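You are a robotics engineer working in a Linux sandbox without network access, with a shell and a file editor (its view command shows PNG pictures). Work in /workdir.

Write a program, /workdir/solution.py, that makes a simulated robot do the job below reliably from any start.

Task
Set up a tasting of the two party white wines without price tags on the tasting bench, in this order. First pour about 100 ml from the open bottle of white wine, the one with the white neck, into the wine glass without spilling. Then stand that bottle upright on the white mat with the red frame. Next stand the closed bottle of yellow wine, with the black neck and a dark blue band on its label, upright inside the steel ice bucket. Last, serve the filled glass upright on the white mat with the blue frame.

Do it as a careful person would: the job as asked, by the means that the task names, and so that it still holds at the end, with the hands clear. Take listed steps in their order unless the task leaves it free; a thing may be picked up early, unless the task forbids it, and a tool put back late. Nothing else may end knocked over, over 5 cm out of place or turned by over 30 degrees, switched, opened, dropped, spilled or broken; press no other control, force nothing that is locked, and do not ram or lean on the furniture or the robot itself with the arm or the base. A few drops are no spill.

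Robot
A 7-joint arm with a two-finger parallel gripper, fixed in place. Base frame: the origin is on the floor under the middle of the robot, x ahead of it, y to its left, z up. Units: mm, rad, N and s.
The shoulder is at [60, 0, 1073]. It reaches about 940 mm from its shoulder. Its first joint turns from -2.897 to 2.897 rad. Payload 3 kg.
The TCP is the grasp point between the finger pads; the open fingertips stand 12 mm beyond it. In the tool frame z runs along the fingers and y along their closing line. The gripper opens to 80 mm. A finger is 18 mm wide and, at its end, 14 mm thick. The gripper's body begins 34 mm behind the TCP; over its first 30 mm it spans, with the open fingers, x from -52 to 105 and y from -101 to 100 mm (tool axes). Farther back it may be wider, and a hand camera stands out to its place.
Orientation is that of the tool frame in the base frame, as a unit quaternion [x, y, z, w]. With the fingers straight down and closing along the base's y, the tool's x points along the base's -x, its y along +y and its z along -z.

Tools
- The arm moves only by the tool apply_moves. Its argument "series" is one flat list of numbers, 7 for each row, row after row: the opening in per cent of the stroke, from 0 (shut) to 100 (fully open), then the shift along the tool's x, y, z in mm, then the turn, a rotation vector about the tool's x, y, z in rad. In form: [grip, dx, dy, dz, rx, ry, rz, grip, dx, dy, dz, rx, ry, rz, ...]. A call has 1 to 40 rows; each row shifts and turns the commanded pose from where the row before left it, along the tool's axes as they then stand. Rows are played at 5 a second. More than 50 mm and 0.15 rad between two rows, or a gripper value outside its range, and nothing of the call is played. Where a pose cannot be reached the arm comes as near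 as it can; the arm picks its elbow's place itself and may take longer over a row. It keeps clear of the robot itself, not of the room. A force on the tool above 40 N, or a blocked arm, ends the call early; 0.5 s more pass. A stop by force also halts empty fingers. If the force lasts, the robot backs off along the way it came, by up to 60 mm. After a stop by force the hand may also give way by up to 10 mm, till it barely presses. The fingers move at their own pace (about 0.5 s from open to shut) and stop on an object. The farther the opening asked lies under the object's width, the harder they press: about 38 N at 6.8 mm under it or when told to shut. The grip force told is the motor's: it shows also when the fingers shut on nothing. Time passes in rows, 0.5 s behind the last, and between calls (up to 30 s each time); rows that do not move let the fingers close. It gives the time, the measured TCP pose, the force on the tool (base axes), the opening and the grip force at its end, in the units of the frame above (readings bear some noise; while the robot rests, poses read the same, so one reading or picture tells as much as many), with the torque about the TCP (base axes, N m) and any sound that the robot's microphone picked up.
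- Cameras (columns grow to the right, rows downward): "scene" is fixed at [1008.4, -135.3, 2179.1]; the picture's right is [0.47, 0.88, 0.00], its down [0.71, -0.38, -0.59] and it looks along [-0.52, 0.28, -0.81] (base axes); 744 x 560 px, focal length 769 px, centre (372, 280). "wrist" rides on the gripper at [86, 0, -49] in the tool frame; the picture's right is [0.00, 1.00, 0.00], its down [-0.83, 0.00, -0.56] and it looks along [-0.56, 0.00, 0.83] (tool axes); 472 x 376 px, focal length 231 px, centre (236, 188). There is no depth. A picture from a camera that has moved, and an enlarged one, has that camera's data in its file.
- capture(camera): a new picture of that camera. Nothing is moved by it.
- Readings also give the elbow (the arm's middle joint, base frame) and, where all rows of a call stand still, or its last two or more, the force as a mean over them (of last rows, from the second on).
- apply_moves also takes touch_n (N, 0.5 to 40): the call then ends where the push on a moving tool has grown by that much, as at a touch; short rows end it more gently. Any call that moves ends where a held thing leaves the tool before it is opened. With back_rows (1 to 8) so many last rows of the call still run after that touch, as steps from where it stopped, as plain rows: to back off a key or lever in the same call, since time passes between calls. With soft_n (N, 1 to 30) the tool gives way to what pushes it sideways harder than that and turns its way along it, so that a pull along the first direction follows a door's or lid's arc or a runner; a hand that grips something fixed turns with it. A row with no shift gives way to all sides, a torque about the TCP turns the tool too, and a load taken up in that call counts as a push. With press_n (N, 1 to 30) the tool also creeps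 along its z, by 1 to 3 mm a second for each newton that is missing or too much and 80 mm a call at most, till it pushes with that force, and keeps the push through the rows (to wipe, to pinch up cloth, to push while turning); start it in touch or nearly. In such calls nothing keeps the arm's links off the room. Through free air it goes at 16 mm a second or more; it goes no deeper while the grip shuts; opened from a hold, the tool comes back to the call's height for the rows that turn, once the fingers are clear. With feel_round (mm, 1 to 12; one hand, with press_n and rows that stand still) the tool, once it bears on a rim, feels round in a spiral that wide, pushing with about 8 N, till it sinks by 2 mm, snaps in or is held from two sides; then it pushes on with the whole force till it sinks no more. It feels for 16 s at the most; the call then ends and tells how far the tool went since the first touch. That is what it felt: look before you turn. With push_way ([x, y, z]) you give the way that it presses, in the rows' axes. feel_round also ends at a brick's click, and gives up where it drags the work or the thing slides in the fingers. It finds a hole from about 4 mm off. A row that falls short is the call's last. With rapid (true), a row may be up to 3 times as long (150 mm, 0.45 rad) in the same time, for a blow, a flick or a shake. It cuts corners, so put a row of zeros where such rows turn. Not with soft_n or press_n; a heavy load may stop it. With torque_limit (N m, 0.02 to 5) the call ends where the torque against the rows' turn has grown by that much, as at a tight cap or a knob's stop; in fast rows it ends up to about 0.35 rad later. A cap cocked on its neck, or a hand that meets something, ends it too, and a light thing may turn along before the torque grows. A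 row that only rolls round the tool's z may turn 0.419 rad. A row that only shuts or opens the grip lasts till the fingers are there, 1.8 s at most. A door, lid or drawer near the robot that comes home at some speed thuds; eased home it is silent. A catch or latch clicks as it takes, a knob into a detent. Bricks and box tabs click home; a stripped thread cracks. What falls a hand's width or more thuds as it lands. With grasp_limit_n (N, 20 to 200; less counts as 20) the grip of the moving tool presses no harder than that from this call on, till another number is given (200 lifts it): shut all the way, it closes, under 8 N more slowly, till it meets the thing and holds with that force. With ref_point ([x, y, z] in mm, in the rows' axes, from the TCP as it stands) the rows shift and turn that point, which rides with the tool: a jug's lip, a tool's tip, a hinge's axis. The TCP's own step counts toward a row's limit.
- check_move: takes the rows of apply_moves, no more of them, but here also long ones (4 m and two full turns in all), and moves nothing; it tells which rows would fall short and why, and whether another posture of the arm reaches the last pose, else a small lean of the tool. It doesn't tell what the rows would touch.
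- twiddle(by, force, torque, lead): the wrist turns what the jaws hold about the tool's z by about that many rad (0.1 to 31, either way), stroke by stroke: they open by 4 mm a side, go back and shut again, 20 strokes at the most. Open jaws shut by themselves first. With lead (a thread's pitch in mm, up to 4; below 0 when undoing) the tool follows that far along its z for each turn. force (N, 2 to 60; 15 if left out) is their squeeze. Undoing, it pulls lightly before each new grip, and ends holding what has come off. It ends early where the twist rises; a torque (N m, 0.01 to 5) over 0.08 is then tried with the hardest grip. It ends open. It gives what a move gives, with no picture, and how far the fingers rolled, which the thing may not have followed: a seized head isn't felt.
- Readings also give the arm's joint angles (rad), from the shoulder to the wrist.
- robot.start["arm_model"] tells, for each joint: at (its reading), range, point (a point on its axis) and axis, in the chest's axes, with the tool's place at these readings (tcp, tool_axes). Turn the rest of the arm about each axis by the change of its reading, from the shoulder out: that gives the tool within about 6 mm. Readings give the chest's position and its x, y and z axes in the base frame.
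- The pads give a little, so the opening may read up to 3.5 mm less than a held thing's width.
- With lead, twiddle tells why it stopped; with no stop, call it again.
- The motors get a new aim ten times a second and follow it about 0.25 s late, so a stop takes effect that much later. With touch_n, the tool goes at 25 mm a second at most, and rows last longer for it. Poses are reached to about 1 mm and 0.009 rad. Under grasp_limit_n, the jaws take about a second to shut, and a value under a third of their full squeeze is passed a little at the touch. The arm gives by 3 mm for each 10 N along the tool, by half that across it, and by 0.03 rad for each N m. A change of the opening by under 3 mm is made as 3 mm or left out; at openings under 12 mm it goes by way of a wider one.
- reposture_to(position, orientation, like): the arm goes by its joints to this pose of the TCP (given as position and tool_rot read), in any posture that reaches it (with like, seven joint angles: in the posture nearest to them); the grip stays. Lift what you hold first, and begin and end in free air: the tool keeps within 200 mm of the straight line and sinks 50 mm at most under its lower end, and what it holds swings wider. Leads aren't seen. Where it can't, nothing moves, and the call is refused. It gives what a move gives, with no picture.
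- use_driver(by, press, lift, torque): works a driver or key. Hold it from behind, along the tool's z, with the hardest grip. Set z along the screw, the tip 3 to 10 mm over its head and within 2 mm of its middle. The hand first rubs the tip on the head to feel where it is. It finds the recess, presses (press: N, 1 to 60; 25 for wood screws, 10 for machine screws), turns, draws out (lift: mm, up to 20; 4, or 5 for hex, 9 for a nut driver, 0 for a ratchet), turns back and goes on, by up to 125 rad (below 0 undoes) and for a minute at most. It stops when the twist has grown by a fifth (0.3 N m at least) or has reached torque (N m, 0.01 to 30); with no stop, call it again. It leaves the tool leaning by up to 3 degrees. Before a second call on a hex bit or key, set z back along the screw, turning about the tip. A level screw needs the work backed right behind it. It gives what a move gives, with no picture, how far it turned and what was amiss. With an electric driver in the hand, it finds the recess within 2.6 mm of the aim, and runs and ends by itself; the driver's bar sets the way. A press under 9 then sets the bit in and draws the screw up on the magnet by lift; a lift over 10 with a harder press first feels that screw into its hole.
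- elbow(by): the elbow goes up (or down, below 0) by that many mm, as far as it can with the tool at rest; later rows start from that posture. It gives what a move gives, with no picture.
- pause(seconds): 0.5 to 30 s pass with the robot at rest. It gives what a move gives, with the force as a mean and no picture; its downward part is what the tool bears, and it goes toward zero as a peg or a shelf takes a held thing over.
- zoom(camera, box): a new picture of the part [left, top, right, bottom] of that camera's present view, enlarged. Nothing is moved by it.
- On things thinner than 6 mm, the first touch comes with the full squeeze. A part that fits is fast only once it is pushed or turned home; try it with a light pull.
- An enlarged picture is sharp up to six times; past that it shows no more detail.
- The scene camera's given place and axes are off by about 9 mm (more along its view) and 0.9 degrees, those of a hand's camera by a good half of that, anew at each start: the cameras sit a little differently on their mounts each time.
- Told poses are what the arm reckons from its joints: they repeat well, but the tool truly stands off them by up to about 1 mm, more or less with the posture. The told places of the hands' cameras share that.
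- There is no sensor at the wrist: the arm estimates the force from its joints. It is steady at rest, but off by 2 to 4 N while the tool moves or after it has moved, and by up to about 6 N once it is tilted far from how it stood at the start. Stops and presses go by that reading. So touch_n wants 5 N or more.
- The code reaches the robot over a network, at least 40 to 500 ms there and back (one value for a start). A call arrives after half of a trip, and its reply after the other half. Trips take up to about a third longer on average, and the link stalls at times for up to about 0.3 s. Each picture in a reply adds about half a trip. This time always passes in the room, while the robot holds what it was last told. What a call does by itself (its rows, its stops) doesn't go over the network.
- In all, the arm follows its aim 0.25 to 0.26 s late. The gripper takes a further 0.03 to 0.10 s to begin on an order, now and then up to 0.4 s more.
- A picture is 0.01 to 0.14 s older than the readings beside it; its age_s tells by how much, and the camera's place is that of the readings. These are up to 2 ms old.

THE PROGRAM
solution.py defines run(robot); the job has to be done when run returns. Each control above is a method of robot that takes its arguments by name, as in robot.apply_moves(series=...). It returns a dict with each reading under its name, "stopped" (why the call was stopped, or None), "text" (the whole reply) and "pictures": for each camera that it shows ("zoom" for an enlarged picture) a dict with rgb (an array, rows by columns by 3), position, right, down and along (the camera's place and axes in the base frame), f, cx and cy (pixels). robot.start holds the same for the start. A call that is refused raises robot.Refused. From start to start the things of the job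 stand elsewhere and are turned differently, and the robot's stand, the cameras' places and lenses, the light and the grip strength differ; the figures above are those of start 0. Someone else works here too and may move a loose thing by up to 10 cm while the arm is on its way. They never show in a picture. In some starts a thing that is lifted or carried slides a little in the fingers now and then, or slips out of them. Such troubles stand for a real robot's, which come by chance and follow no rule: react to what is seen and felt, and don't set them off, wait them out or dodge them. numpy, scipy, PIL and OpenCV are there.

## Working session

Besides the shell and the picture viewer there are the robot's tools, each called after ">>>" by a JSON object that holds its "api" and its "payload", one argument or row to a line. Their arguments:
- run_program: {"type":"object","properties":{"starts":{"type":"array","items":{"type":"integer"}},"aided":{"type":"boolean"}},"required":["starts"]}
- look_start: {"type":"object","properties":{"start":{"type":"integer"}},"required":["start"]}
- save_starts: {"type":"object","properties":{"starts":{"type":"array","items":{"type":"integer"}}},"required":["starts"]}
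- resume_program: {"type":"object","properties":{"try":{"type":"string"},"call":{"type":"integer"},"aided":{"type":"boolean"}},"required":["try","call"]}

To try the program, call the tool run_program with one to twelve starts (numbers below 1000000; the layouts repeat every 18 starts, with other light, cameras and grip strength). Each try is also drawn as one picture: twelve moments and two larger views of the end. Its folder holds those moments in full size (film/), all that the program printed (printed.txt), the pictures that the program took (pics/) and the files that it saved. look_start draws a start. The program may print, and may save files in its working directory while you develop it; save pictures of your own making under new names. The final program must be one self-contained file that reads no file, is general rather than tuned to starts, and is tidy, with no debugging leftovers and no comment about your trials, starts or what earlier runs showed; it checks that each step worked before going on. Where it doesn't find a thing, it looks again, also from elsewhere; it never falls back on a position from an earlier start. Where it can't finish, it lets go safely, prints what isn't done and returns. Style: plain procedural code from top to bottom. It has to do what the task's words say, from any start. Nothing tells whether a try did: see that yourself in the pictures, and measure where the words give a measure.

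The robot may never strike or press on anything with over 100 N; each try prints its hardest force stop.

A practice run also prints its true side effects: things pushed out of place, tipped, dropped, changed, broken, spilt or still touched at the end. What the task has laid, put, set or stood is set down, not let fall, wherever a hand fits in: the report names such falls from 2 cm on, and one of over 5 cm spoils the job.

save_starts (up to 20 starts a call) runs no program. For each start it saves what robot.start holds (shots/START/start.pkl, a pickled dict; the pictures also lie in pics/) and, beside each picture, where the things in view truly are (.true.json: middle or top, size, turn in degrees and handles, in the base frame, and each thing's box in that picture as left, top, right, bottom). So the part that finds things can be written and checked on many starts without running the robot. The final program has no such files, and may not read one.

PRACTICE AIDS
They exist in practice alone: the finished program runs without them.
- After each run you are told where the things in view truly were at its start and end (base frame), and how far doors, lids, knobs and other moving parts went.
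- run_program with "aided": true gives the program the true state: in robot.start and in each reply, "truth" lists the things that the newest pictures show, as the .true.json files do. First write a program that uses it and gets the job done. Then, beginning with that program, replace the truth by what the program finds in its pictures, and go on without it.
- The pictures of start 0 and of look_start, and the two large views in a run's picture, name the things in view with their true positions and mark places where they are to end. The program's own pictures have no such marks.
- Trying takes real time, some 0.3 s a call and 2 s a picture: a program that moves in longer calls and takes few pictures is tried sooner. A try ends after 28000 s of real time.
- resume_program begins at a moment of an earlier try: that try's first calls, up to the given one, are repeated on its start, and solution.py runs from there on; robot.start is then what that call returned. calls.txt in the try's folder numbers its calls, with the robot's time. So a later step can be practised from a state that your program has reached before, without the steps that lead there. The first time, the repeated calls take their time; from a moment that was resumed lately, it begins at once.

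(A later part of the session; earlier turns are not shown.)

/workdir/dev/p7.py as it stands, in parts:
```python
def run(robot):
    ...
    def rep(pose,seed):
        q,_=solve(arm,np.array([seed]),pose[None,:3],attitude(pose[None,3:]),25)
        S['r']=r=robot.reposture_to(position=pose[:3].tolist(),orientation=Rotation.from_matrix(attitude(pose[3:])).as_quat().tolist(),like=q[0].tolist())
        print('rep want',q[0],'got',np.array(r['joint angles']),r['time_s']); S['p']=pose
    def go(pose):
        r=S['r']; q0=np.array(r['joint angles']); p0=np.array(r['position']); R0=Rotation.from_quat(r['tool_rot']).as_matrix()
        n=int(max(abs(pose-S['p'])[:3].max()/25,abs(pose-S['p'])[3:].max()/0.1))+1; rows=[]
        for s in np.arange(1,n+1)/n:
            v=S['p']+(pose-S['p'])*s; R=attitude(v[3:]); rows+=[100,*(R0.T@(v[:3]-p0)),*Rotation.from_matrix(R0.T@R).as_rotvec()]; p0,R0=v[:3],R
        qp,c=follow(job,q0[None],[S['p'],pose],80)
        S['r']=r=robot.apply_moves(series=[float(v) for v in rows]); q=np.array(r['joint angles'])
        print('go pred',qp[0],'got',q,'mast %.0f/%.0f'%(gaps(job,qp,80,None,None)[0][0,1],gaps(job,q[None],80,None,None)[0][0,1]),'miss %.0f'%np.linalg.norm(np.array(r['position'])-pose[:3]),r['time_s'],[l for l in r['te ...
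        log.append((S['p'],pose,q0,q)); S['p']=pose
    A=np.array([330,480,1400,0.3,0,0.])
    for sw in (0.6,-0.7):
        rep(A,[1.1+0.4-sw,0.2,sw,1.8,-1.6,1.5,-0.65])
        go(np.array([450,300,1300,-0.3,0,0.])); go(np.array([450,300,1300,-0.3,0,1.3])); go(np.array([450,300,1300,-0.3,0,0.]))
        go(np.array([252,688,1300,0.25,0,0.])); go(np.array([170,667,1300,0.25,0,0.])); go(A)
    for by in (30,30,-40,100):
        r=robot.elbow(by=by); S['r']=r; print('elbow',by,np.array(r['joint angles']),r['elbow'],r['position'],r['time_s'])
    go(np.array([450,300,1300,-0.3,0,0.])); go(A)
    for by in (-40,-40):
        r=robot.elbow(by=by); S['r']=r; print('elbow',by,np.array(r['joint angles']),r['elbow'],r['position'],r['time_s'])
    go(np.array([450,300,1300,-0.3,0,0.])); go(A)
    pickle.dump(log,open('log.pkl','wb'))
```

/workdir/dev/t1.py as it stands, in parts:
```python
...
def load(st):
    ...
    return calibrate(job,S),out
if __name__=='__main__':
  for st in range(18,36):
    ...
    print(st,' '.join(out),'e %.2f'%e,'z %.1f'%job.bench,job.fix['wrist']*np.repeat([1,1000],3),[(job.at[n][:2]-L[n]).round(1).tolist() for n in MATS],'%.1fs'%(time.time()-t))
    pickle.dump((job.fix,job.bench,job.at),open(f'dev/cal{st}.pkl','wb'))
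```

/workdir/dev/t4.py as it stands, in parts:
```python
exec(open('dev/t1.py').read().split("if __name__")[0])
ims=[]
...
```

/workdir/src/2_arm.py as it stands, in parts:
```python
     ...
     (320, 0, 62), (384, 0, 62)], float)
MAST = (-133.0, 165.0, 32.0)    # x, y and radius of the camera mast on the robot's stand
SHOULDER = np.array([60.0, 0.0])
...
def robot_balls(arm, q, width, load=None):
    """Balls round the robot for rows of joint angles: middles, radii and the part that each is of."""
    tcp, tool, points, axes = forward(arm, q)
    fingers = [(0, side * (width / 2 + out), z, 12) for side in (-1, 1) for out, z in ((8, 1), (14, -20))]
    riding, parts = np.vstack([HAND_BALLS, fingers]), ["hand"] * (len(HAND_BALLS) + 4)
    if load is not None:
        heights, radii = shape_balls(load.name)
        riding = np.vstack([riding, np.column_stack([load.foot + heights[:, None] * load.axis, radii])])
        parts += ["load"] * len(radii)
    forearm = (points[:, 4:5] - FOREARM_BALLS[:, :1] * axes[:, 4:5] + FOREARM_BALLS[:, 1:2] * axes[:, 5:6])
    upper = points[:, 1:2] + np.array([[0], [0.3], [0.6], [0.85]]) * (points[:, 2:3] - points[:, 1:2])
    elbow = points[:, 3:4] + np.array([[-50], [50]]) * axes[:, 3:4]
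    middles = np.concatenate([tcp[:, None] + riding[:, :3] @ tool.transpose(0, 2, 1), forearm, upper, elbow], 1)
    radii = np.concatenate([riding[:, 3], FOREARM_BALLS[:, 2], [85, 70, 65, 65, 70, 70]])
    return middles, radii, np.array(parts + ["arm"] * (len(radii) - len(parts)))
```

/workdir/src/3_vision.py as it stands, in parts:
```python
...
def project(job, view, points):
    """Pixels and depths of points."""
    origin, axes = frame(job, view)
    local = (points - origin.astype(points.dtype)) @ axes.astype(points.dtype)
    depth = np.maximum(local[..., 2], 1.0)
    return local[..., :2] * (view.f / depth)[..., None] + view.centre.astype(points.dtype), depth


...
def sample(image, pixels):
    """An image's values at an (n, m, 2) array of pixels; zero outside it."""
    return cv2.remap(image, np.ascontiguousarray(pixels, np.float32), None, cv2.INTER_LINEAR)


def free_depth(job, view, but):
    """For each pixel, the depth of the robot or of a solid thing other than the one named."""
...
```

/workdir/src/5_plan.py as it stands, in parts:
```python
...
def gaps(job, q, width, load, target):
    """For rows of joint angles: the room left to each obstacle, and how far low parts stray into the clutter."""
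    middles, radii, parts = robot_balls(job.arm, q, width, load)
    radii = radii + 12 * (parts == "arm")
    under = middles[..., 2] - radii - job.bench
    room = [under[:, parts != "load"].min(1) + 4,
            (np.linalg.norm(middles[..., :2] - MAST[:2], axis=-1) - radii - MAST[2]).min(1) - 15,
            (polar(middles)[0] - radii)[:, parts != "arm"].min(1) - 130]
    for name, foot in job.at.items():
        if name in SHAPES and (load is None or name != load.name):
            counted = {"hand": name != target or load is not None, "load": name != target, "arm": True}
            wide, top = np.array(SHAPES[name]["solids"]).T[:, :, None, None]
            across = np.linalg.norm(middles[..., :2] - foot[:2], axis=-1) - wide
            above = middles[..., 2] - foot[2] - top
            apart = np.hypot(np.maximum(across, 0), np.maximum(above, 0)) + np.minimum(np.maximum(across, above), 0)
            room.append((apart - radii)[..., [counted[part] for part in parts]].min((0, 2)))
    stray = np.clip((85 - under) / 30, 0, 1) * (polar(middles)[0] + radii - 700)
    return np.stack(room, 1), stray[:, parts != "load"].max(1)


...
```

>>> {"api": "run_program", "payload": {
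  "starts": [0],
  "aided": true
}}

```text
start 0: the program ran to its end; ended at 59 s after 24 calls; force stops 0; side effects: none; picture: runs/010_start0/film.png
truly, at the start (base frame, mm): white wine bottle middle [187.0, 559.0, 1076.0], turned 136.0 degrees; wine glass middle [385.0, 479.0, 1032.0], turned -102.0 degrees; beer mat middle [295.0, 374.0, 931.0], turned 57.0 degrees; white wine bottle middle [576.0, 80.0, 1078.0], turned -79.0 degrees; ice bucket top [646.0, 308.0, 934.0], turned 132.0 degrees; beer mat middle [426.0, 245.0, 931.0], turned -83.0 degrees
truly, at the end (base frame, mm): white wine bottle middle [187.0, 559.0, 1076.0], turned 136.0 degrees; wine glass middle [385.0, 479.0, 1032.0], turned -102.0 degrees; beer mat middle [295.0, 374.0, 931.0], turned 57.0 degrees; white wine bottle middle [576.0, 80.0, 1078.0], turned -79.0 degrees; ice bucket top [646.0, 308.0, 934.0], turned 132.0 degrees; beer mat middle [426.0, 245.0, 931.0], turned -83.0 degrees
truly, parts that move: ice bucket handle turns from 93 (shut) to -93 (open) degrees: 93 at the start, 93 to 93 on the way, 93 at the end
.48  0.4   2.38 -1.54  1.15 -1.19] got [ 0.51 -0.48  0.42  2.38 -1.54  1.15 -1.18] mast 33/31 miss 1 13.6 []
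go pred [ 0.85  0.38  0.87  1.6  -1.88  1.51 -1.31] got [ 0.87  0.38  0.85  1.58 -1.87  1.52 -1.31] mast 79/77 miss 1 17.4 []
go pred [ 0.94  0.32  0.9   1.67 -1.81  1.64 -1.28] got [ 0.94  0.3   0.89  1.68 -1.8   1.62 -1.28] mast 52/51 miss 1 18.9 []
go pred [ 0.6  -0.46  0.51  2.12 -1.49  0.75 -1.38] got [ 0.66 -0.45  0.47  2.12 -1.51  0.77 -1.37] mast 35/42 miss 0 21.1 []
rep want [ 2.23 -0.55 -0.68  2.14 -1.93  1.37 -1.46] got [ 2.11 -0.5  -0.6   2.13 -1.88  1.31 -1.44] 24.2
go pred [ 1.86 -0.58 -0.64  2.39 -1.88  1.71 -1.25] got [ 1.86 -0.58 -0.64  2.39 -1.87  1.71 -1.24] mast 110/110 miss 1 26.5 []
go pred [ 1.96 -0.63 -0.7   2.4  -1.91  1.77  0.03] got [ 1.96 -0.63 -0.71  2.4  -1.92  1.77  0.03] mast 110/110 miss 0 29.9 []
go pred [ 1.86 -0.58 -0.64  2.39 -1.87  1.71 -1.25] got [ 1.87 -0.58 -0.64  2.39 -1.87  1.71 -1.26] mast 110/110 miss 0 33.3 []
go pred [ 2.09  0.33 -0.66  1.59 -1.49  1.17 -1.27] got [ 2.07  0.31 -0.63  1.59 -1.49  1.18 -1.27] mast -22/-19 miss 4 37.2 []
go pred [ 2.2   0.25 -0.58  1.66 -1.5   1.36 -1.26] got [ 2.18  0.24 -0.55  1.67 -1.51  1.36 -1.26] mast -31/-29 miss 1 38.6 []
go pred [ 2.1  -0.5  -0.6   2.13 -1.88  1.3  -1.44] got [ 2.1  -0.5  -0.6   2.13 -1.88  1.3  -1.44] mast 110/110 miss 1 40.8 []
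elbow 30 [ 1.98 -0.46 -0.52  2.13 -1.84  1.25 -1.43] [128.2, -54.9, 1388.0] [329.1, 480.3, 1400.4] 41.9
elbow 30 [ 1.73 -0.41 -0.34  2.12 -1.77  1.15 -1.41] [96.0, -51.0, 1394.0] [329.2, 480.2, 1400.4] 43.1
elbow -40 [ 2.46 -0.68 -0.8   2.15 -2.04  1.52 -1.51] [216.9, -50.1, 1354.8] [329.4, 479.9, 1400.8] 44.9
elbow 100 [ 1.93 -0.45 -0.48  2.12 -1.83  1.23 -1.42] [122.2, -54.1, 1389.0] [329.0, 480.3, 1400.4] 46.5
go pred [ 1.71 -0.53 -0.53  2.39 -1.82  1.63 -1.23] got [ 1.68 -0.52 -0.51  2.39 -1.82  1.62 -1.22] mast 110/110 miss 1 48.7 []
go pred [ 1.91 -0.45 -0.47  2.13 -1.82  1.22 -1.41] got [ 1.89 -0.44 -0.45  2.12 -1.8   1.21 -1.42] mast 110/110 miss 1 51.1 []
elbow -40 [ 2.46 -0.67 -0.8   2.14 -2.03  1.52 -1.51] [215.0, -48.8, 1355.9] [331.2, 480.9, 1399.7] 52.7
elbow -40 [ 2.73 -0.89 -0.89  2.16 -2.22  1.73 -1.62] [280.0, -27.1, 1312.9] [330.7, 481.0, 1400.5] 53.9
go pred [ 2.37 -0.95 -0.92  2.43 -2.21  2.12 -1.43] got [ 2.23 -0.81 -0.86  2.42 -2.08  1.98 -1.35] mast 110/110 miss 1 56.1 []
go pred [ 2.56 -0.75 -0.84  2.16 -2.1   1.59 -1.54] got [ 2.46 -0.68 -0.8   2.15 -2.04  1.52 -1.51] mast 110/110 miss 2 59.1 []
```

```bash
cd /workdir && python - <<'E'
s=open('dev/p7.py').read()
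s=s[:s.index("    A=np.array([330")]+'''    A=np.array([330,480,1400,0.3,0,0.])
    rep(A,[1.1+0.4+0.9,0.2,-0.9,1.8,-1.6,1.5,-0.65])
    for p in ([252,688,1300,0.25],[170,667,1300,0.25],[90,680,1300,0.25],[20,700,1300,0.25],[-60,700,1300,0.25],[-60,700,1100,0.25],[-60,560,1100,0.25],[-60,500,1300,0.0],[-60,400,1300,0.0]):
        go(np.array([*p,0,0.])); print('   elbow',S['r']['elbow'],S['r']['wrist_force'],S['r']['stopped'])
    robot.capture(camera='scene')
    pickle.dump(log,open('log.pkl','wb'))
'''
open('dev/p8.py','w').write(s)
E
cat src/1_head.py src/2_arm.py src/5_plan.py dev/p8.py > solution.py
```

```text
(no output)
```

>>> {"api": "run_program", "payload": {
  "starts": [11],
  "aided": true
}}

```text
start 11: the program ran to its end; ended at 26 s after 11 calls; force stops 0; side effects: none; picture: runs/011_start11/film.png
truly, at the start (base frame, mm): white wine bottle middle [604.0, 240.0, 1076.0], turned 114.0 degrees; wine glass middle [508.0, 131.0, 1032.0], turned 169.0 degrees; beer mat middle [705.0, 310.0, 931.0], turned -85.0 degrees; white wine bottle middle [496.0, -295.0, 1078.0], turned -14.0 degrees; beer mat middle [560.0, -49.0, 931.0], turned 75.0 degrees
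truly, at the end (base frame, mm): white wine bottle middle [604.0, 240.0, 1076.0], turned 114.0 degrees; wine glass middle [508.0, 131.0, 1032.0], turned 169.0 degrees; beer mat middle [705.0, 310.0, 931.0], turned -85.0 degrees; white wine bottle middle [496.0, -295.0, 1078.0], turned -14.0 degrees; beer mat middle [560.0, -49.0, 931.0], turned 75.0 degrees
rep want [ 2.43 -0.66 -0.78  2.15 -2.02  1.49 -1.5 ] got [ 2.3  -0.58 -0.72  2.14 -1.96  1.41 -1.47] 5.0
go pred [ 2.34  0.42 -1.    1.59 -1.35  1.06 -1.29] got [ 2.26  0.38 -0.89  1.59 -1.41  1.1  -1.28] mast -49/-39 miss 1 7.6 []
   elbow [3.9, 168.0, 1346.9] [-5.3, -2.1, 2.1] None
go pred [ 2.43  0.3  -0.86  1.67 -1.42  1.29 -1.27] got [ 2.41  0.29 -0.83  1.67 -1.44  1.29 -1.27] mast -50/-47 miss 2 9.2 []
   elbow [-5.0, 141.1, 1360.0] [-1.9, -0.5, 2.7] None
go pred [ 2.44  0.39 -0.77  1.54 -1.34  1.4  -1.31] got [ 2.45  0.41 -0.78  1.53 -1.32  1.4  -1.32] mast -80/-82 miss 2 10.8 []
   elbow [-40.9, 159.0, 1340.1] [-1.2, -1.6, -0.1] None
go pred [ 2.44  0.55 -0.73  1.34 -1.23  1.47 -1.39] got [ 2.43  0.54 -0.71  1.34 -1.24  1.48 -1.38] mast -111/-110 miss 1 12.2 []
   elbow [-69.0, 181.0, 1312.1] [-3.0, -3.5, 0.7] None
go pred [ 2.45  0.68 -0.66  1.13 -1.17  1.6  -1.46] got [ 2.44  0.67 -0.64  1.13 -1.18  1.61 -1.45] mast -108/-109 miss 0 13.8 []
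   elbow [-97.1, 198.0, 1280.2] [-3.0, -2.5, 0.7] None
go pred [ 2.44  0.81 -0.58  1.36 -1.12  1.55 -1.11] got [ 2.42  0.8  -0.55  1.35 -1.15  1.57 -1.11] mast -88/-89 miss 1 16.4 []
   elbow [-117.9, 215.0, 1243.1] [-4.8, -2.7, 2.9] None
go pred [ 2.65  0.42 -0.55  1.91 -1.21  1.68 -0.89] got [ 2.19  0.36 -0.02  1.9  -1.34  1.83 -0.85] mast -117/-72 miss 1 19.1 []
   elbow [-47.9, 156.1, 1338.9] [-3.3, -3.8, 2.0] None
go pred [ 2.25  0.19 -0.02  1.69 -1.34  2.2  -1.19] got [ 1.89  0.2   0.39  1.67 -1.39  2.26 -1.19] mast -66/-48 miss 1 21.8 []
   elbow [-13.0, 121.8, 1367.0] [-3.4, -3.4, -1.2] None
go pred [ 1.92 -0.05  0.44  1.96 -1.23  2.29 -1.1 ] got [ 0.86  0.52  1.8   1.94 -1.55  2.75 -1.  ] mast -105/-31 miss 1 25.0 []
   elbow [89.9, 158.1, 1357.0] [-2.4, 0.6, 2.4] None
```

```bash
cd /workdir && cat runs/011_start11/printed.txt | cut -c1-330
```

```text
rep want [ 2.43 -0.66 -0.78  2.15 -2.02  1.49 -1.5 ] got [ 2.3  -0.58 -0.72  2.14 -1.96  1.41 -1.47] 5.0
go pred [ 2.34  0.42 -1.    1.59 -1.35  1.06 -1.29] got [ 2.26  0.38 -0.89  1.59 -1.41  1.1  -1.28] mast -49/-39 miss 1 7.6 []
   elbow [3.9, 168.0, 1346.9] [-5.3, -2.1, 2.1] None
go pred [ 2.43  0.3  -0.86  1.67 -1.42  1.29 -1.27] got [ 2.41  0.29 -0.83  1.67 -1.44  1.29 -1.27] mast -50/-47 miss 2 9.2 []
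   elbow [-5.0, 141.1, 1360.0] [-1.9, -0.5, 2.7] None
go pred [ 2.44  0.39 -0.77  1.54 -1.34  1.4  -1.31] got [ 2.45  0.41 -0.78  1.53 -1.32  1.4  -1.32] mast -80/-82 miss 2 10.8 []
   elbow [-40.9, 159.0, 1340.1] [-1.2, -1.6, -0.1] None
go pred [ 2.44  0.55 -0.73  1.34 -1.23  1.47 -1.39] got [ 2.43  0.54 -0.71  1.34 -1.24  1.48 -1.38] mast -111/-110 miss 1 12.2 []
   elbow [-69.0, 181.0, 1312.1] [-3.0, -3.5, 0.7] None
go pred [ 2.45  0.68 -0.66  1.13 -1.17  1.6  -1.46] got [ 2.44  0.67 -0.64  1.13 -1.18  1.61 -1.45] mast -108/-109 miss 0 13.8 []
   elbow [-97.1, 198.0, 1280.2] [-3.0, -2.5, 0.7] None
go pred [ 2.44  0.81 -0.58  1.36 -1.12  1.55 -1.11] got [ 2.42  0.8  -0.55  1.35 -1.15  1.57 -1.11] mast -88/-89 miss 1 16.4 []
   elbow [-117.9, 215.0, 1243.1] [-4.8, -2.7, 2.9] None
go pred [ 2.65  0.42 -0.55  1.91 -1.21  1.68 -0.89] got [ 2.19  0.36 -0.02  1.9  -1.34  1.83 -0.85] mast -117/-72 miss 1 19.1 []
   elbow [-47.9, 156.1, 1338.9] [-3.3, -3.8, 2.0] None
go pred [ 2.25  0.19 -0.02  1.69 -1.34  2.2  -1.19] got [ 1.89  0.2   0.39  1.67 -1.39  2.26 -1.19] mast -66/-48 miss 1 21.8 []
   elbow [-13.0, 121.8, 1367.0] [-3.4, -3.4, -1.2] None
go pred [ 1.92 -0.05  0.44  1.96 -1.23  2.29 -1.1 ] got [ 0.86  0.52  1.8   1.94 -1.55  2.75 -1.  ] mast -105/-31 miss 1 25.0 []
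   elbow [89.9, 158.1, 1357.0] [-2.4, 0.6, 2.4] None
```

View /workdir/runs/011_start11/film.png

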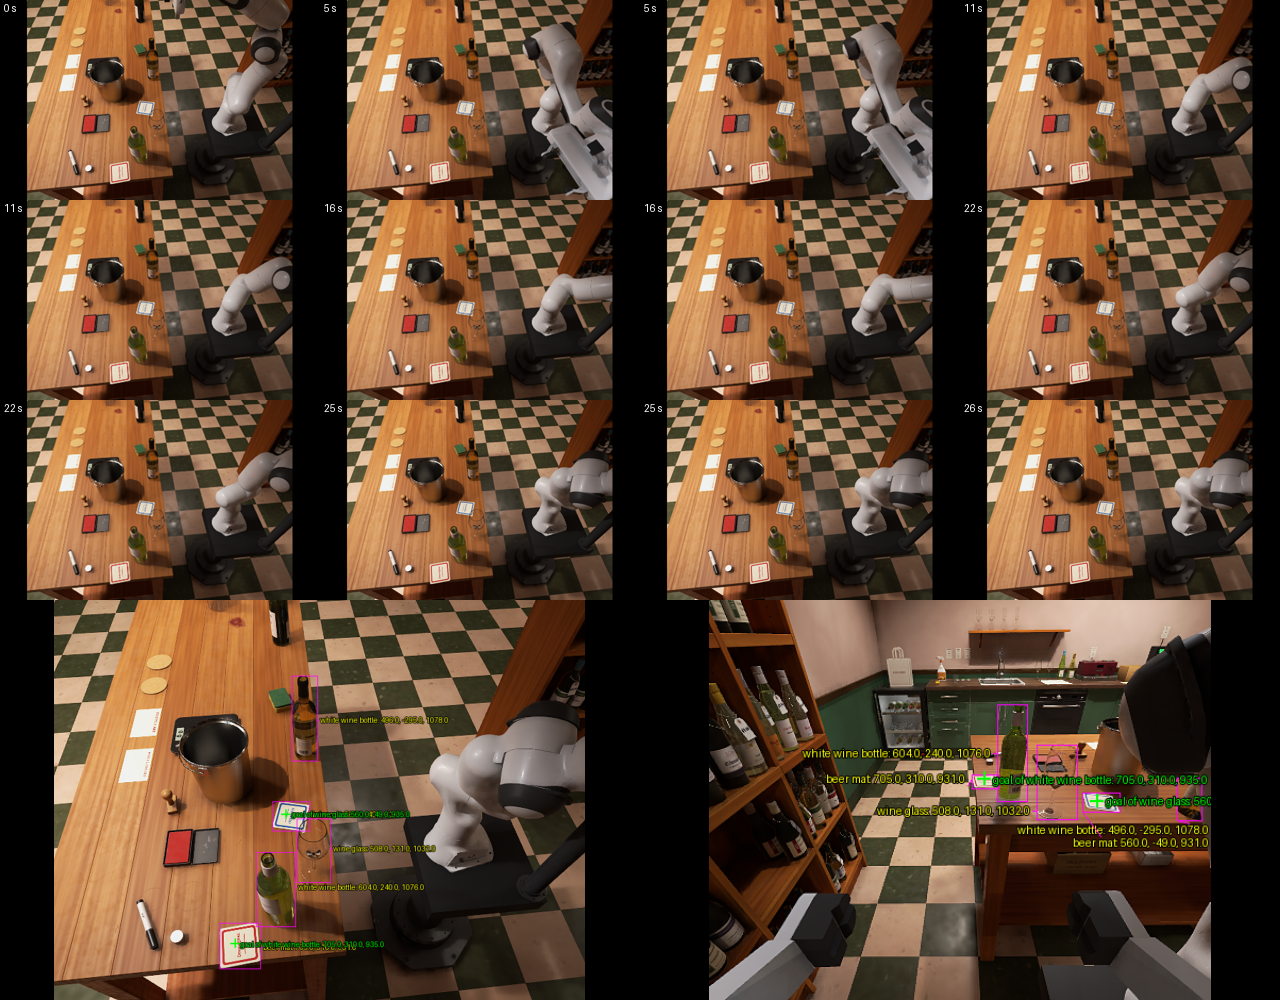

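```bash
cd /workdir && cat > dev/t8.py <<'E'
exec(open('dev/t1.py').read().split("if __name__")[0])
ims=[]
for st in (19,21,23,25,27,29,31,32,33):
    job,V,Z=load(st)
    job.fix,job.bench,job.at=pickle.load(open(f'dev/cal{st}.pkl','rb'))
    im=V[1].rgb.astype(np.uint8).copy()
    for z in range(700,1700,100):
        px,d=project(job,V[1],np.array([-133,165,z*1.])); p=tuple(px.astype(int).tolist()); cv2.circle(im,p,3,(255,255,0),-1); cv2.putText(im,str(z),p,0,0.5,(0,255,255),1)
    ims.append(cv2.resize(im,(560,420)))
cv2.imwrite('pics/mast.png',np.vstack([np.hstack(ims[i:i+3]) for i in (0,3,6)])[...,::-1])
E
python dev/t8.py
```

```text
(no output)
```

View /workdir/pics/mast.png

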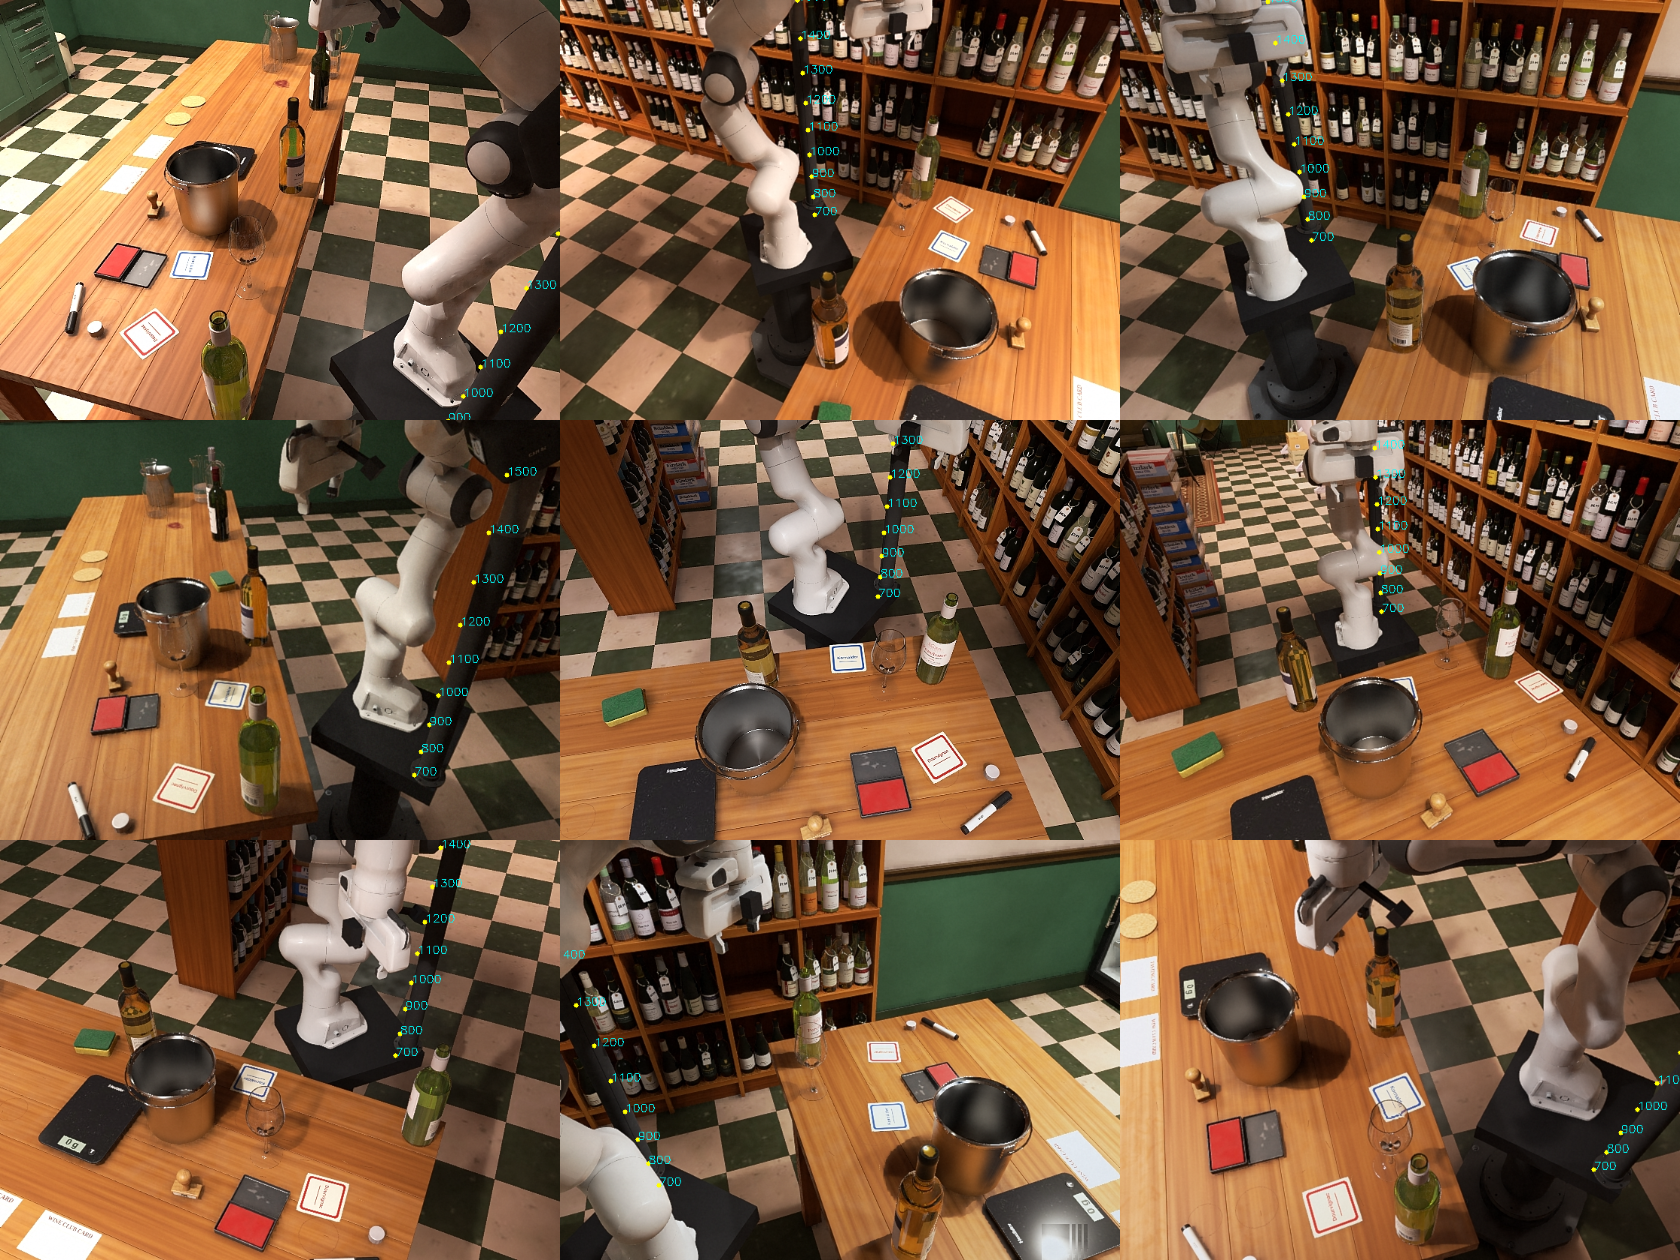

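```bash
cd /workdir && cat > dev/t8.py <<'E'
exec(open('dev/t1.py').read().split("if __name__")[0])
xs,ys=np.meshgrid(np.arange(-300,-50,3.),np.arange(100,320,3.)); acc=0; n=0
Z=np.arange(850,1400,20.); A=[]
for st in range(18,36):
    job,V,Zm=load(st)
    job.fix,job.bench,job.at=pickle.load(open(f'dev/cal{st}.pkl','rb')); v=V[1]
    P=np.stack(np.broadcast_arrays(xs.ravel()[:,None],ys.ravel()[:,None],Z[None]),-1)
    px,d=project(job,v,P); rgb=sample(v.rgb,px); vis=sample(free_depth(job,v,''),px)>d
    dark=(rgb.max(-1)<70)&(np.ptp(rgb,axis=-1)<16)
    acc=acc+(dark&vis).sum(1); n=n+vis.sum(1)
m=(acc/n).reshape(xs.shape); w=m>m.max()-0.06
print(m.max(),xs[w].mean(),ys[w].mean(),np.sqrt(w.sum()*9/np.pi))
for t in (0.1,0.2,0.3): w=m>m.max()-t; print(xs[w].mean(),ys[w].mean(),np.sqrt(w.sum()*9/np.pi))
E
python dev/t8.py
```

```text
0.9840425531914894 -165.09230769230768 169.43076923076924 23.635436324564704
-164.92890995260663 169.45497630331752 24.585981246698665
-167.0611510791367 169.29136690647482 28.22076071320269
-169.1290322580645 168.90322580645162 32.64508384034771
```

```bash
cd /workdir && python - <<'E'
s=open('src/2_arm.py').read()
s=s.replace("MAST = (-133.0, 165.0, 32.0)","MAST = (-166.0, 169.0, 28.0)")
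s=s.replace("np.array([[-50], [50]]) * axes","np.array([[-35], [35]]) * axes").replace("[85, 70, 65, 65, 70, 70]","[85, 68, 62, 60, 60, 60]")
open('src/2_arm.py','w').write(s)
s=open('src/5_plan.py').read()
s=s.replace(" - radii - MAST[2]).min(1) - 15,"," - radii - MAST[2]).min(1) + 8,")
open('src/5_plan.py','w').write(s)
E
python dev/t5.py | cut -c1-150
```

```text
[[-2.86  2.86]
 [-1.73  1.73]
 [-2.86  2.86]
 [ 0.1   3.04]
 [-2.86  2.86]
 [-0.58  3.12]
 [-3.65  2.08]]
0 ope [0.6] -82:0.1 P-52,1,215:2.6 >-82,440:0.7 | [-0.0] -60:0.1 P-45,1,215:2.6 >-82,440:0.7 | [-0.7] -45:0.2 P-22,1,215:2.6 >-75,440:0.7
0 gla [-0.0] -90:1.2 >-22,392:2039.1 | [0.5] -90:1.4 >-22,392:2053.2 | [-0.5] 45:1089.0 >67,297:1082.2
1 ope [0.6] -98:0.2 P-75,1,215:2.6 >-52,215:0.4 | [-0.0] -45:0.4 P-68,1,215:2.6 >-52,215:0.4 | [-0.5] 105:0.4 P-120,-1,215:2.7 >-52,215:0.5
1 gla [0.0] -82:0.8 >-30,297:1.9 | [0.6] -82:0.8 >-30,297:1.9 | [-0.6] -75:0.8 >-30,297:1.9
2 ope [-0.1] -45:0.1 P-30,1,215:2.6 >-75,345:2012.6 | [-0.8] -22:0.2 P-15,1,215:2.7 >-75,345:2013.7 | [0.5] -75:0.1 P-98,-1,215:2.6 >-75,345:2014.9
2 gla [0.5] -60:0.8 >-98,297:1.6 | [-0.0] -60:0.8 >-105,297:1.6 | [-0.7] -38:0.8 >-112,297:1.7
3 ope [0.6] -98:0.1 P-82,1,215:2.6 >-82,215:0.4 | [-0.0] -45:0.6 P-52,1,215:2.7 >-68,215:0.4 | [-0.7] -45:0.7 P-52,1,215:2.7 >-52,215:0.7
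3 gla [-0.1] 67:1.1 >38,297:2.2 | [-0.7] 60:1.1 >38,297:2.3 | [0.6] 67:1.1 >38,167:2.9
4 ope [0.6] -98:0.1 P-60,1,215:2.6 >-82,215:0.4 | [0.0] -98:0.6 P-60,1,215:2.6 >-60,215:0.4 | [-0.7] -45:1.2 P-112,-1,215:2.8 >-45,215:0.6
4 gla [-0.7] -45:1.2 >-75,297:2.1 | [-0.0] -45:1.2 >-75,297:2.2 | [0.6] -45:1.2 >-52,167:4.9
5 ope [-0.7] -38:0.1 P-22,1,215:2.6 >-68,345:2.0 | [-0.1] -52:0.1 P-98,-1,215:2.6 >-68,440:2.3 | [0.5] -68:0.1 P-98,-1,215:2.6 >-68,440:2.3
5 gla [-0.7] -45:0.8 >-68,297:1.6 | [0.5] -60:0.8 >-68,297:1.6 | [-0.0] -60:0.8 >-68,297:1.6
6 ope [0.6] -90:0.1 P-68,1,215:2.6 >-45,215:0.4 | [-0.0] -60:0.1 P-60,1,215:2.6 >-38,215:0.4 | [-0.7] -45:0.2 P-38,1,215:2.6 >-30,215:0.5
6 gla [0.0] -82:0.8 >-52,297:1.6 | [0.6] -82:0.8 >-52,297:1.6 | [-0.6] -68:0.8 >-52,297:1.6
7 ope [0.6] -82:0.2 P-38,1,215:2.6 >-52,215:0.4 | [-0.1] -38:0.2 P-30,1,215:2.6 >-45,215:0.4 | [-0.8] -30:0.4 P-30,1,215:2.7 >-22,215:0.7
7 gla [-0.0] -52:0.9 >-75,297:4.1 | [0.6] -52:0.9 >-75,297:4.1 | [-0.6] -52:0.9 >-68,297:4.1
8 ope [0.1] 15:2.5 P60,-1,440:3.4 >22,345:2019.7 | [-0.5] 15:3.5 P38,1,215:3.7 >22,440:2018.8 | [0.8] 22:2.4 P52,-1,440:3.8 >22,440:2023.7
8 gla [0.5] -75:0.8 >-105,297:1.6 | [-0.1] -45:0.8 >-105,297:1.6 | [-0.7] -30:0.9 >-82,392:2.4
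9 ope [-0.0] -68:0.1 P-45,1,215:2.6 >-68,215:0.9 | [0.6] -82:0.1 P-52,1,215:2.6 >-68,215:0.9 | [-0.7] -45:0.2 P-30,1,215:2.6 >-60,345:1.1
9 gla [0.0] -82:0.8 >-98,297:1.6 | [0.6] -82:0.8 >-98,297:1.6 | [-0.6] -60:0.8 >-112,297:1.6
10 ope [0.6] -82:0.1 P-98,-1,215:2.6 >-45,215:0.4 | [-0.0] -60:0.1 P-98,-1,215:2.6 >-45,215:0.4 | [-0.7] -45:0.2 P-22,1,215:2.6 >-30,215:0.5
10 gla [0.7] 22:1.2 >45,297:2.2 | [0.1] 22:1.2 >45,297:2.2 | [-0.5] 22:1.2 >45,297:2.3
11 ope [-0.6] -83:0.1 P-60,1,215:2.6 >-52,215:0.4 | [-0.0] -83:0.1 P-60,1,215:2.6 >-52,215:0.4 | [0.5] -83:0.1 P-60,1,215:2.6 >-60,215:0.5
11 gla [0.0] -90:0.8 >-75,297:1.6 | [0.6] -90:0.8 >-82,297:1.6 | [-0.6] -90:0.8 >-75,297:1.6
12 ope [0.6] -90:0.1 P-68,1,215:2.6 >-68,215:0.6 | [-0.0] -45:0.3 P-45,1,215:2.7 >-60,215:0.5 | [-0.7] -38:0.4 P-45,1,215:3.3 >-75,215:4.1
12 gla [0.6] -90:0.8 >-90,297:1.6 | [0.0] -98:0.8 >-98,297:1.6 | [-0.6] -60:0.9 >-75,297:1.7
13 ope [0.6] -82:0.2 P-45,1,215:2.6 >-52,215:0.4 | [-0.1] -38:0.2 P-45,1,215:2.6 >-52,215:0.4 | [-0.8] -30:0.4 P-15,1,215:2.7 >-38,215:0.8
13 gla [-0.7] -30:0.9 >-90,297:1.8 | [-0.1] -30:0.9 >-90,297:1.8 | [0.5] -30:0.9 >-90,297:1.8
14 ope [-0.0] -60:0.2 P-38,1,215:2.7 >-75,345:2.2 | [-0.7] -45:0.8 P-38,1,215:5.3 >-68,345:2.2 | [0.5] -82:0.1 P-68,1,215:2.6 >-82,215:2032.2
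14 gla [0.6] -90:0.8 >-60,297:1.6 | [0.0] -60:0.8 >-60,297:1.6 | [-0.6] -52:1.0 >-45,167:1.7
15 ope [0.6] -82:0.1 P-52,1,215:2.6 >-90,345:1.8 | [-0.0] -60:0.1 P-52,1,215:2.6 >-90,345:1.8 | [-0.7] -38:0.3 P-30,1,215:3.0 >-90,345:2.6
15 gla [0.0] -75:0.8 >-82,297:1.6 | [0.6] -82:0.8 >-82,297:1.7 | [0.6] 60:0.8 >75,297:1.7
16 ope [0.5] -75:0.1 P-60,1,215:2.6 >-60,215:0.7 | [-0.1] -45:0.1 P-30,1,215:2.6 >-60,215:0.8 | [-0.7] -30:0.3 P-30,1,215:2.7 >-75,215:3.4
16 gla [0.6] -75:0.8 >-98,297:1.6 | [-0.0] -68:0.8 >-98,297:1.6 | [-0.6] -52:0.8 >-98,297:1.6
17 ope [-0.5] 83:2.6 P83,-1,345:2.8 >22,345:1014.9 | [-0.1] -68:0.5 P-38,1,215:3.5 >-82,345:1024.0 | [-0.6] -82:1007.1 P-90,1,345:3.3 >-82,345:1011.1
17 gla [0.5] -90:0.8 >-98,297:1.6 | [-0.0] -60:0.9 >-105,297:1.6 | [-0.7] -38:1.0 >-68,297:2.1
```

```bash
cd /workdir && python - <<'E'
import json,glob,pickle
import numpy as np
from PIL import Image
for f in sorted(glob.glob('runs/007_start0/pics/*zoom.json'))[:4]:
    print(Image.open(f[:-4]+'png').size, json.load(open(f)))
log=pickle.load(open('runs/006_start0/log.pkl','rb'))
for t,p,R,r in log[:4]:
    print(t,{k:(v if k not in('pictures','truth') else '...') for k,v in r.items()})
s=pickle.load(open('shots/0/start.pkl','rb')); print(s.keys(), s['pictures']['wrist'].keys())
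E
```

```text
(472, 376) {'position': [30.0, 393.7, 1431.1], 'right': [0.0015, 1.0, 0.0004], 'down': [0.8261, -0.0014, 0.5636], 'along': [0.5637, -0.0005, -0.8261], 'f': 1400.7, 'cx': 287.5, 'cy': 345.7, 'age_s': 0.016}
(472, 376) {'position': [30.0, 393.7, 1431.1], 'right': [0.0013, 1.0, 0.0005], 'down': [0.8261, -0.0013, 0.5636], 'along': [0.5637, -0.0004, -0.8261], 'f': 1608.2, 'cx': 615.5, 'cy': 76.6, 'age_s': 0.039}
(744, 560) {'position': [1008.4, -135.3, 2179.1], 'right': [0.4741, 0.8805, 0.0], 'down': [0.7101, -0.3823, -0.5913], 'along': [-0.5206, 0.2803, -0.8065], 'f': 4734.1, 'cx': 30.5, 'cy': 172.3, 'age_s': 0.027}
(744, 560) {'position': [1008.4, -135.3, 2179.1], 'right': [0.4741, 0.8805, 0.0], 'down': [0.7101, -0.3823, -0.5913], 'along': [-0.5206, 0.2803, -0.8065], 'f': 4441.3, 'cx': 190.1, 'cy': -277.1, 'age_s': 0.026}
roll81.0 {'stopped': None, 'text': "time_s: 141.9\nposition: [308.0, 654.9, 1133.0]\ntool_rot: [0.614, -0.346, 0.443, -0.554]\nwrist_force: [0.3, -1.5, -11.8]\nft_torque: [-0.04, 0.07, 0.07]\nwidth: 71.8\ngrip_force: 38.2\njoint angles: [1.421, 0.276, -0.003, 1.939, -1.92, 1.152, 0.56]\nelbow: [85.0, 164.2, 1355.1]\njoints allow a turn about the tool's z of: [1.396, -4.189]\nchest position: [0.2, 0.3, 1073.0]\nchest axes: [[1.0, 0.0, -0.0001], [0.0, 1.0, -0.0002], [0.0001, 0.0002, 1.0]]", 'time_s': 141.9, 'position': [308.0, 654.9, 1133.0], 'tool_rot': [0.614, -0.346, 0.443, -0.554], 'wrist_force': [0.3, -1.5, -11.8], 'ft_torque': [-0.04, 0.07, 0.07], 'width': 71.8, 'grip_force': 38.2, 'joint angles': [1.421, 0.276, -0.003, 1.939, -1.92, 1.152, 0.56], 'elbow': [85.0, 164.2, 1355.1], "joints allow a turn about the tool's z of": [1.396, -4.189], 'chest position': [0.2, 0.3, 1073.0], 'chest axes': [[1.0, 0.0, -0.0001], [0.0, 1.0, -0.0002], [0.0001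, 0.0002, 1.0]], 'truth': '...', 'pictures': '...'}
pause {'stopped': None, 'text': 'time_s: 143.1\nposition: [307.9, 655.1, 1132.6]\ntool_rot: [0.614, -0.346, 0.442, -0.554]\nwrist_force: [0.4, -1.7, -12.0]\nmean force: [0.36, -1.72, -11.99]\nft_torque: [-0.07, 0.07, 0.11]\nwidth: 71.8\ngrip_force: 38.3\njoint angles: [1.421, 0.278, -0.003, 1.939, -1.918, 1.152, 0.56]\nelbow: [85.1, 164.1, 1354.0]\nchest position: [0.2, 0.3, 1073.0]\nchest axes: [[1.0, 0.0, -0.0001], [0.0, 1.0, -0.0002], [0.0001, 0.0002, 1.0]]', 'time_s': 143.1, 'position': [307.9, 655.1, 1132.6], 'tool_rot': [0.614, -0.346, 0.442, -0.554], 'wrist_force': [0.4, -1.7, -12.0], 'mean force': [0.36, -1.72, -11.99], 'ft_torque': [-0.07, 0.07, 0.11], 'width': 71.8, 'grip_force': 38.3, 'joint angles': [1.421, 0.278, -0.003, 1.939, -1.918, 1.152, 0.56], 'elbow': [85.1, 164.1, 1354.0], 'chest position': [0.2, 0.3, 1073.0], 'chest axes': [[1.0, 0.0, -0.0001], [0.0, 1.0, -0.0002], [0.0001, 0.0002, 1.0]], 'truth': '...', 'pictures': '...'}
cap {'stopped': None, 'text': 'taken', 'taken': '', 'truth': '...', 'pictures': '...'}
zoom {'stopped': None, 'text': '6.22 times; it has an f, cx and cy of its own', '6.22 times; it has an f, cx and cy of its own': '', 'truth': '...', 'pictures': '...'}
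dict_keys(['stopped', 'text', 'time_s', 'position', 'tool_rot', 'wrist_force', 'ft_torque', 'width', 'grip_force', 'joint angles', 'elbow', 'chest position', 'chest axes', 'pictures', 'arm_model']) dict_keys(['position', 'right', 'down', 'along', 'f', 'cx', 'cy', 'age_s', 'rgb'])
```

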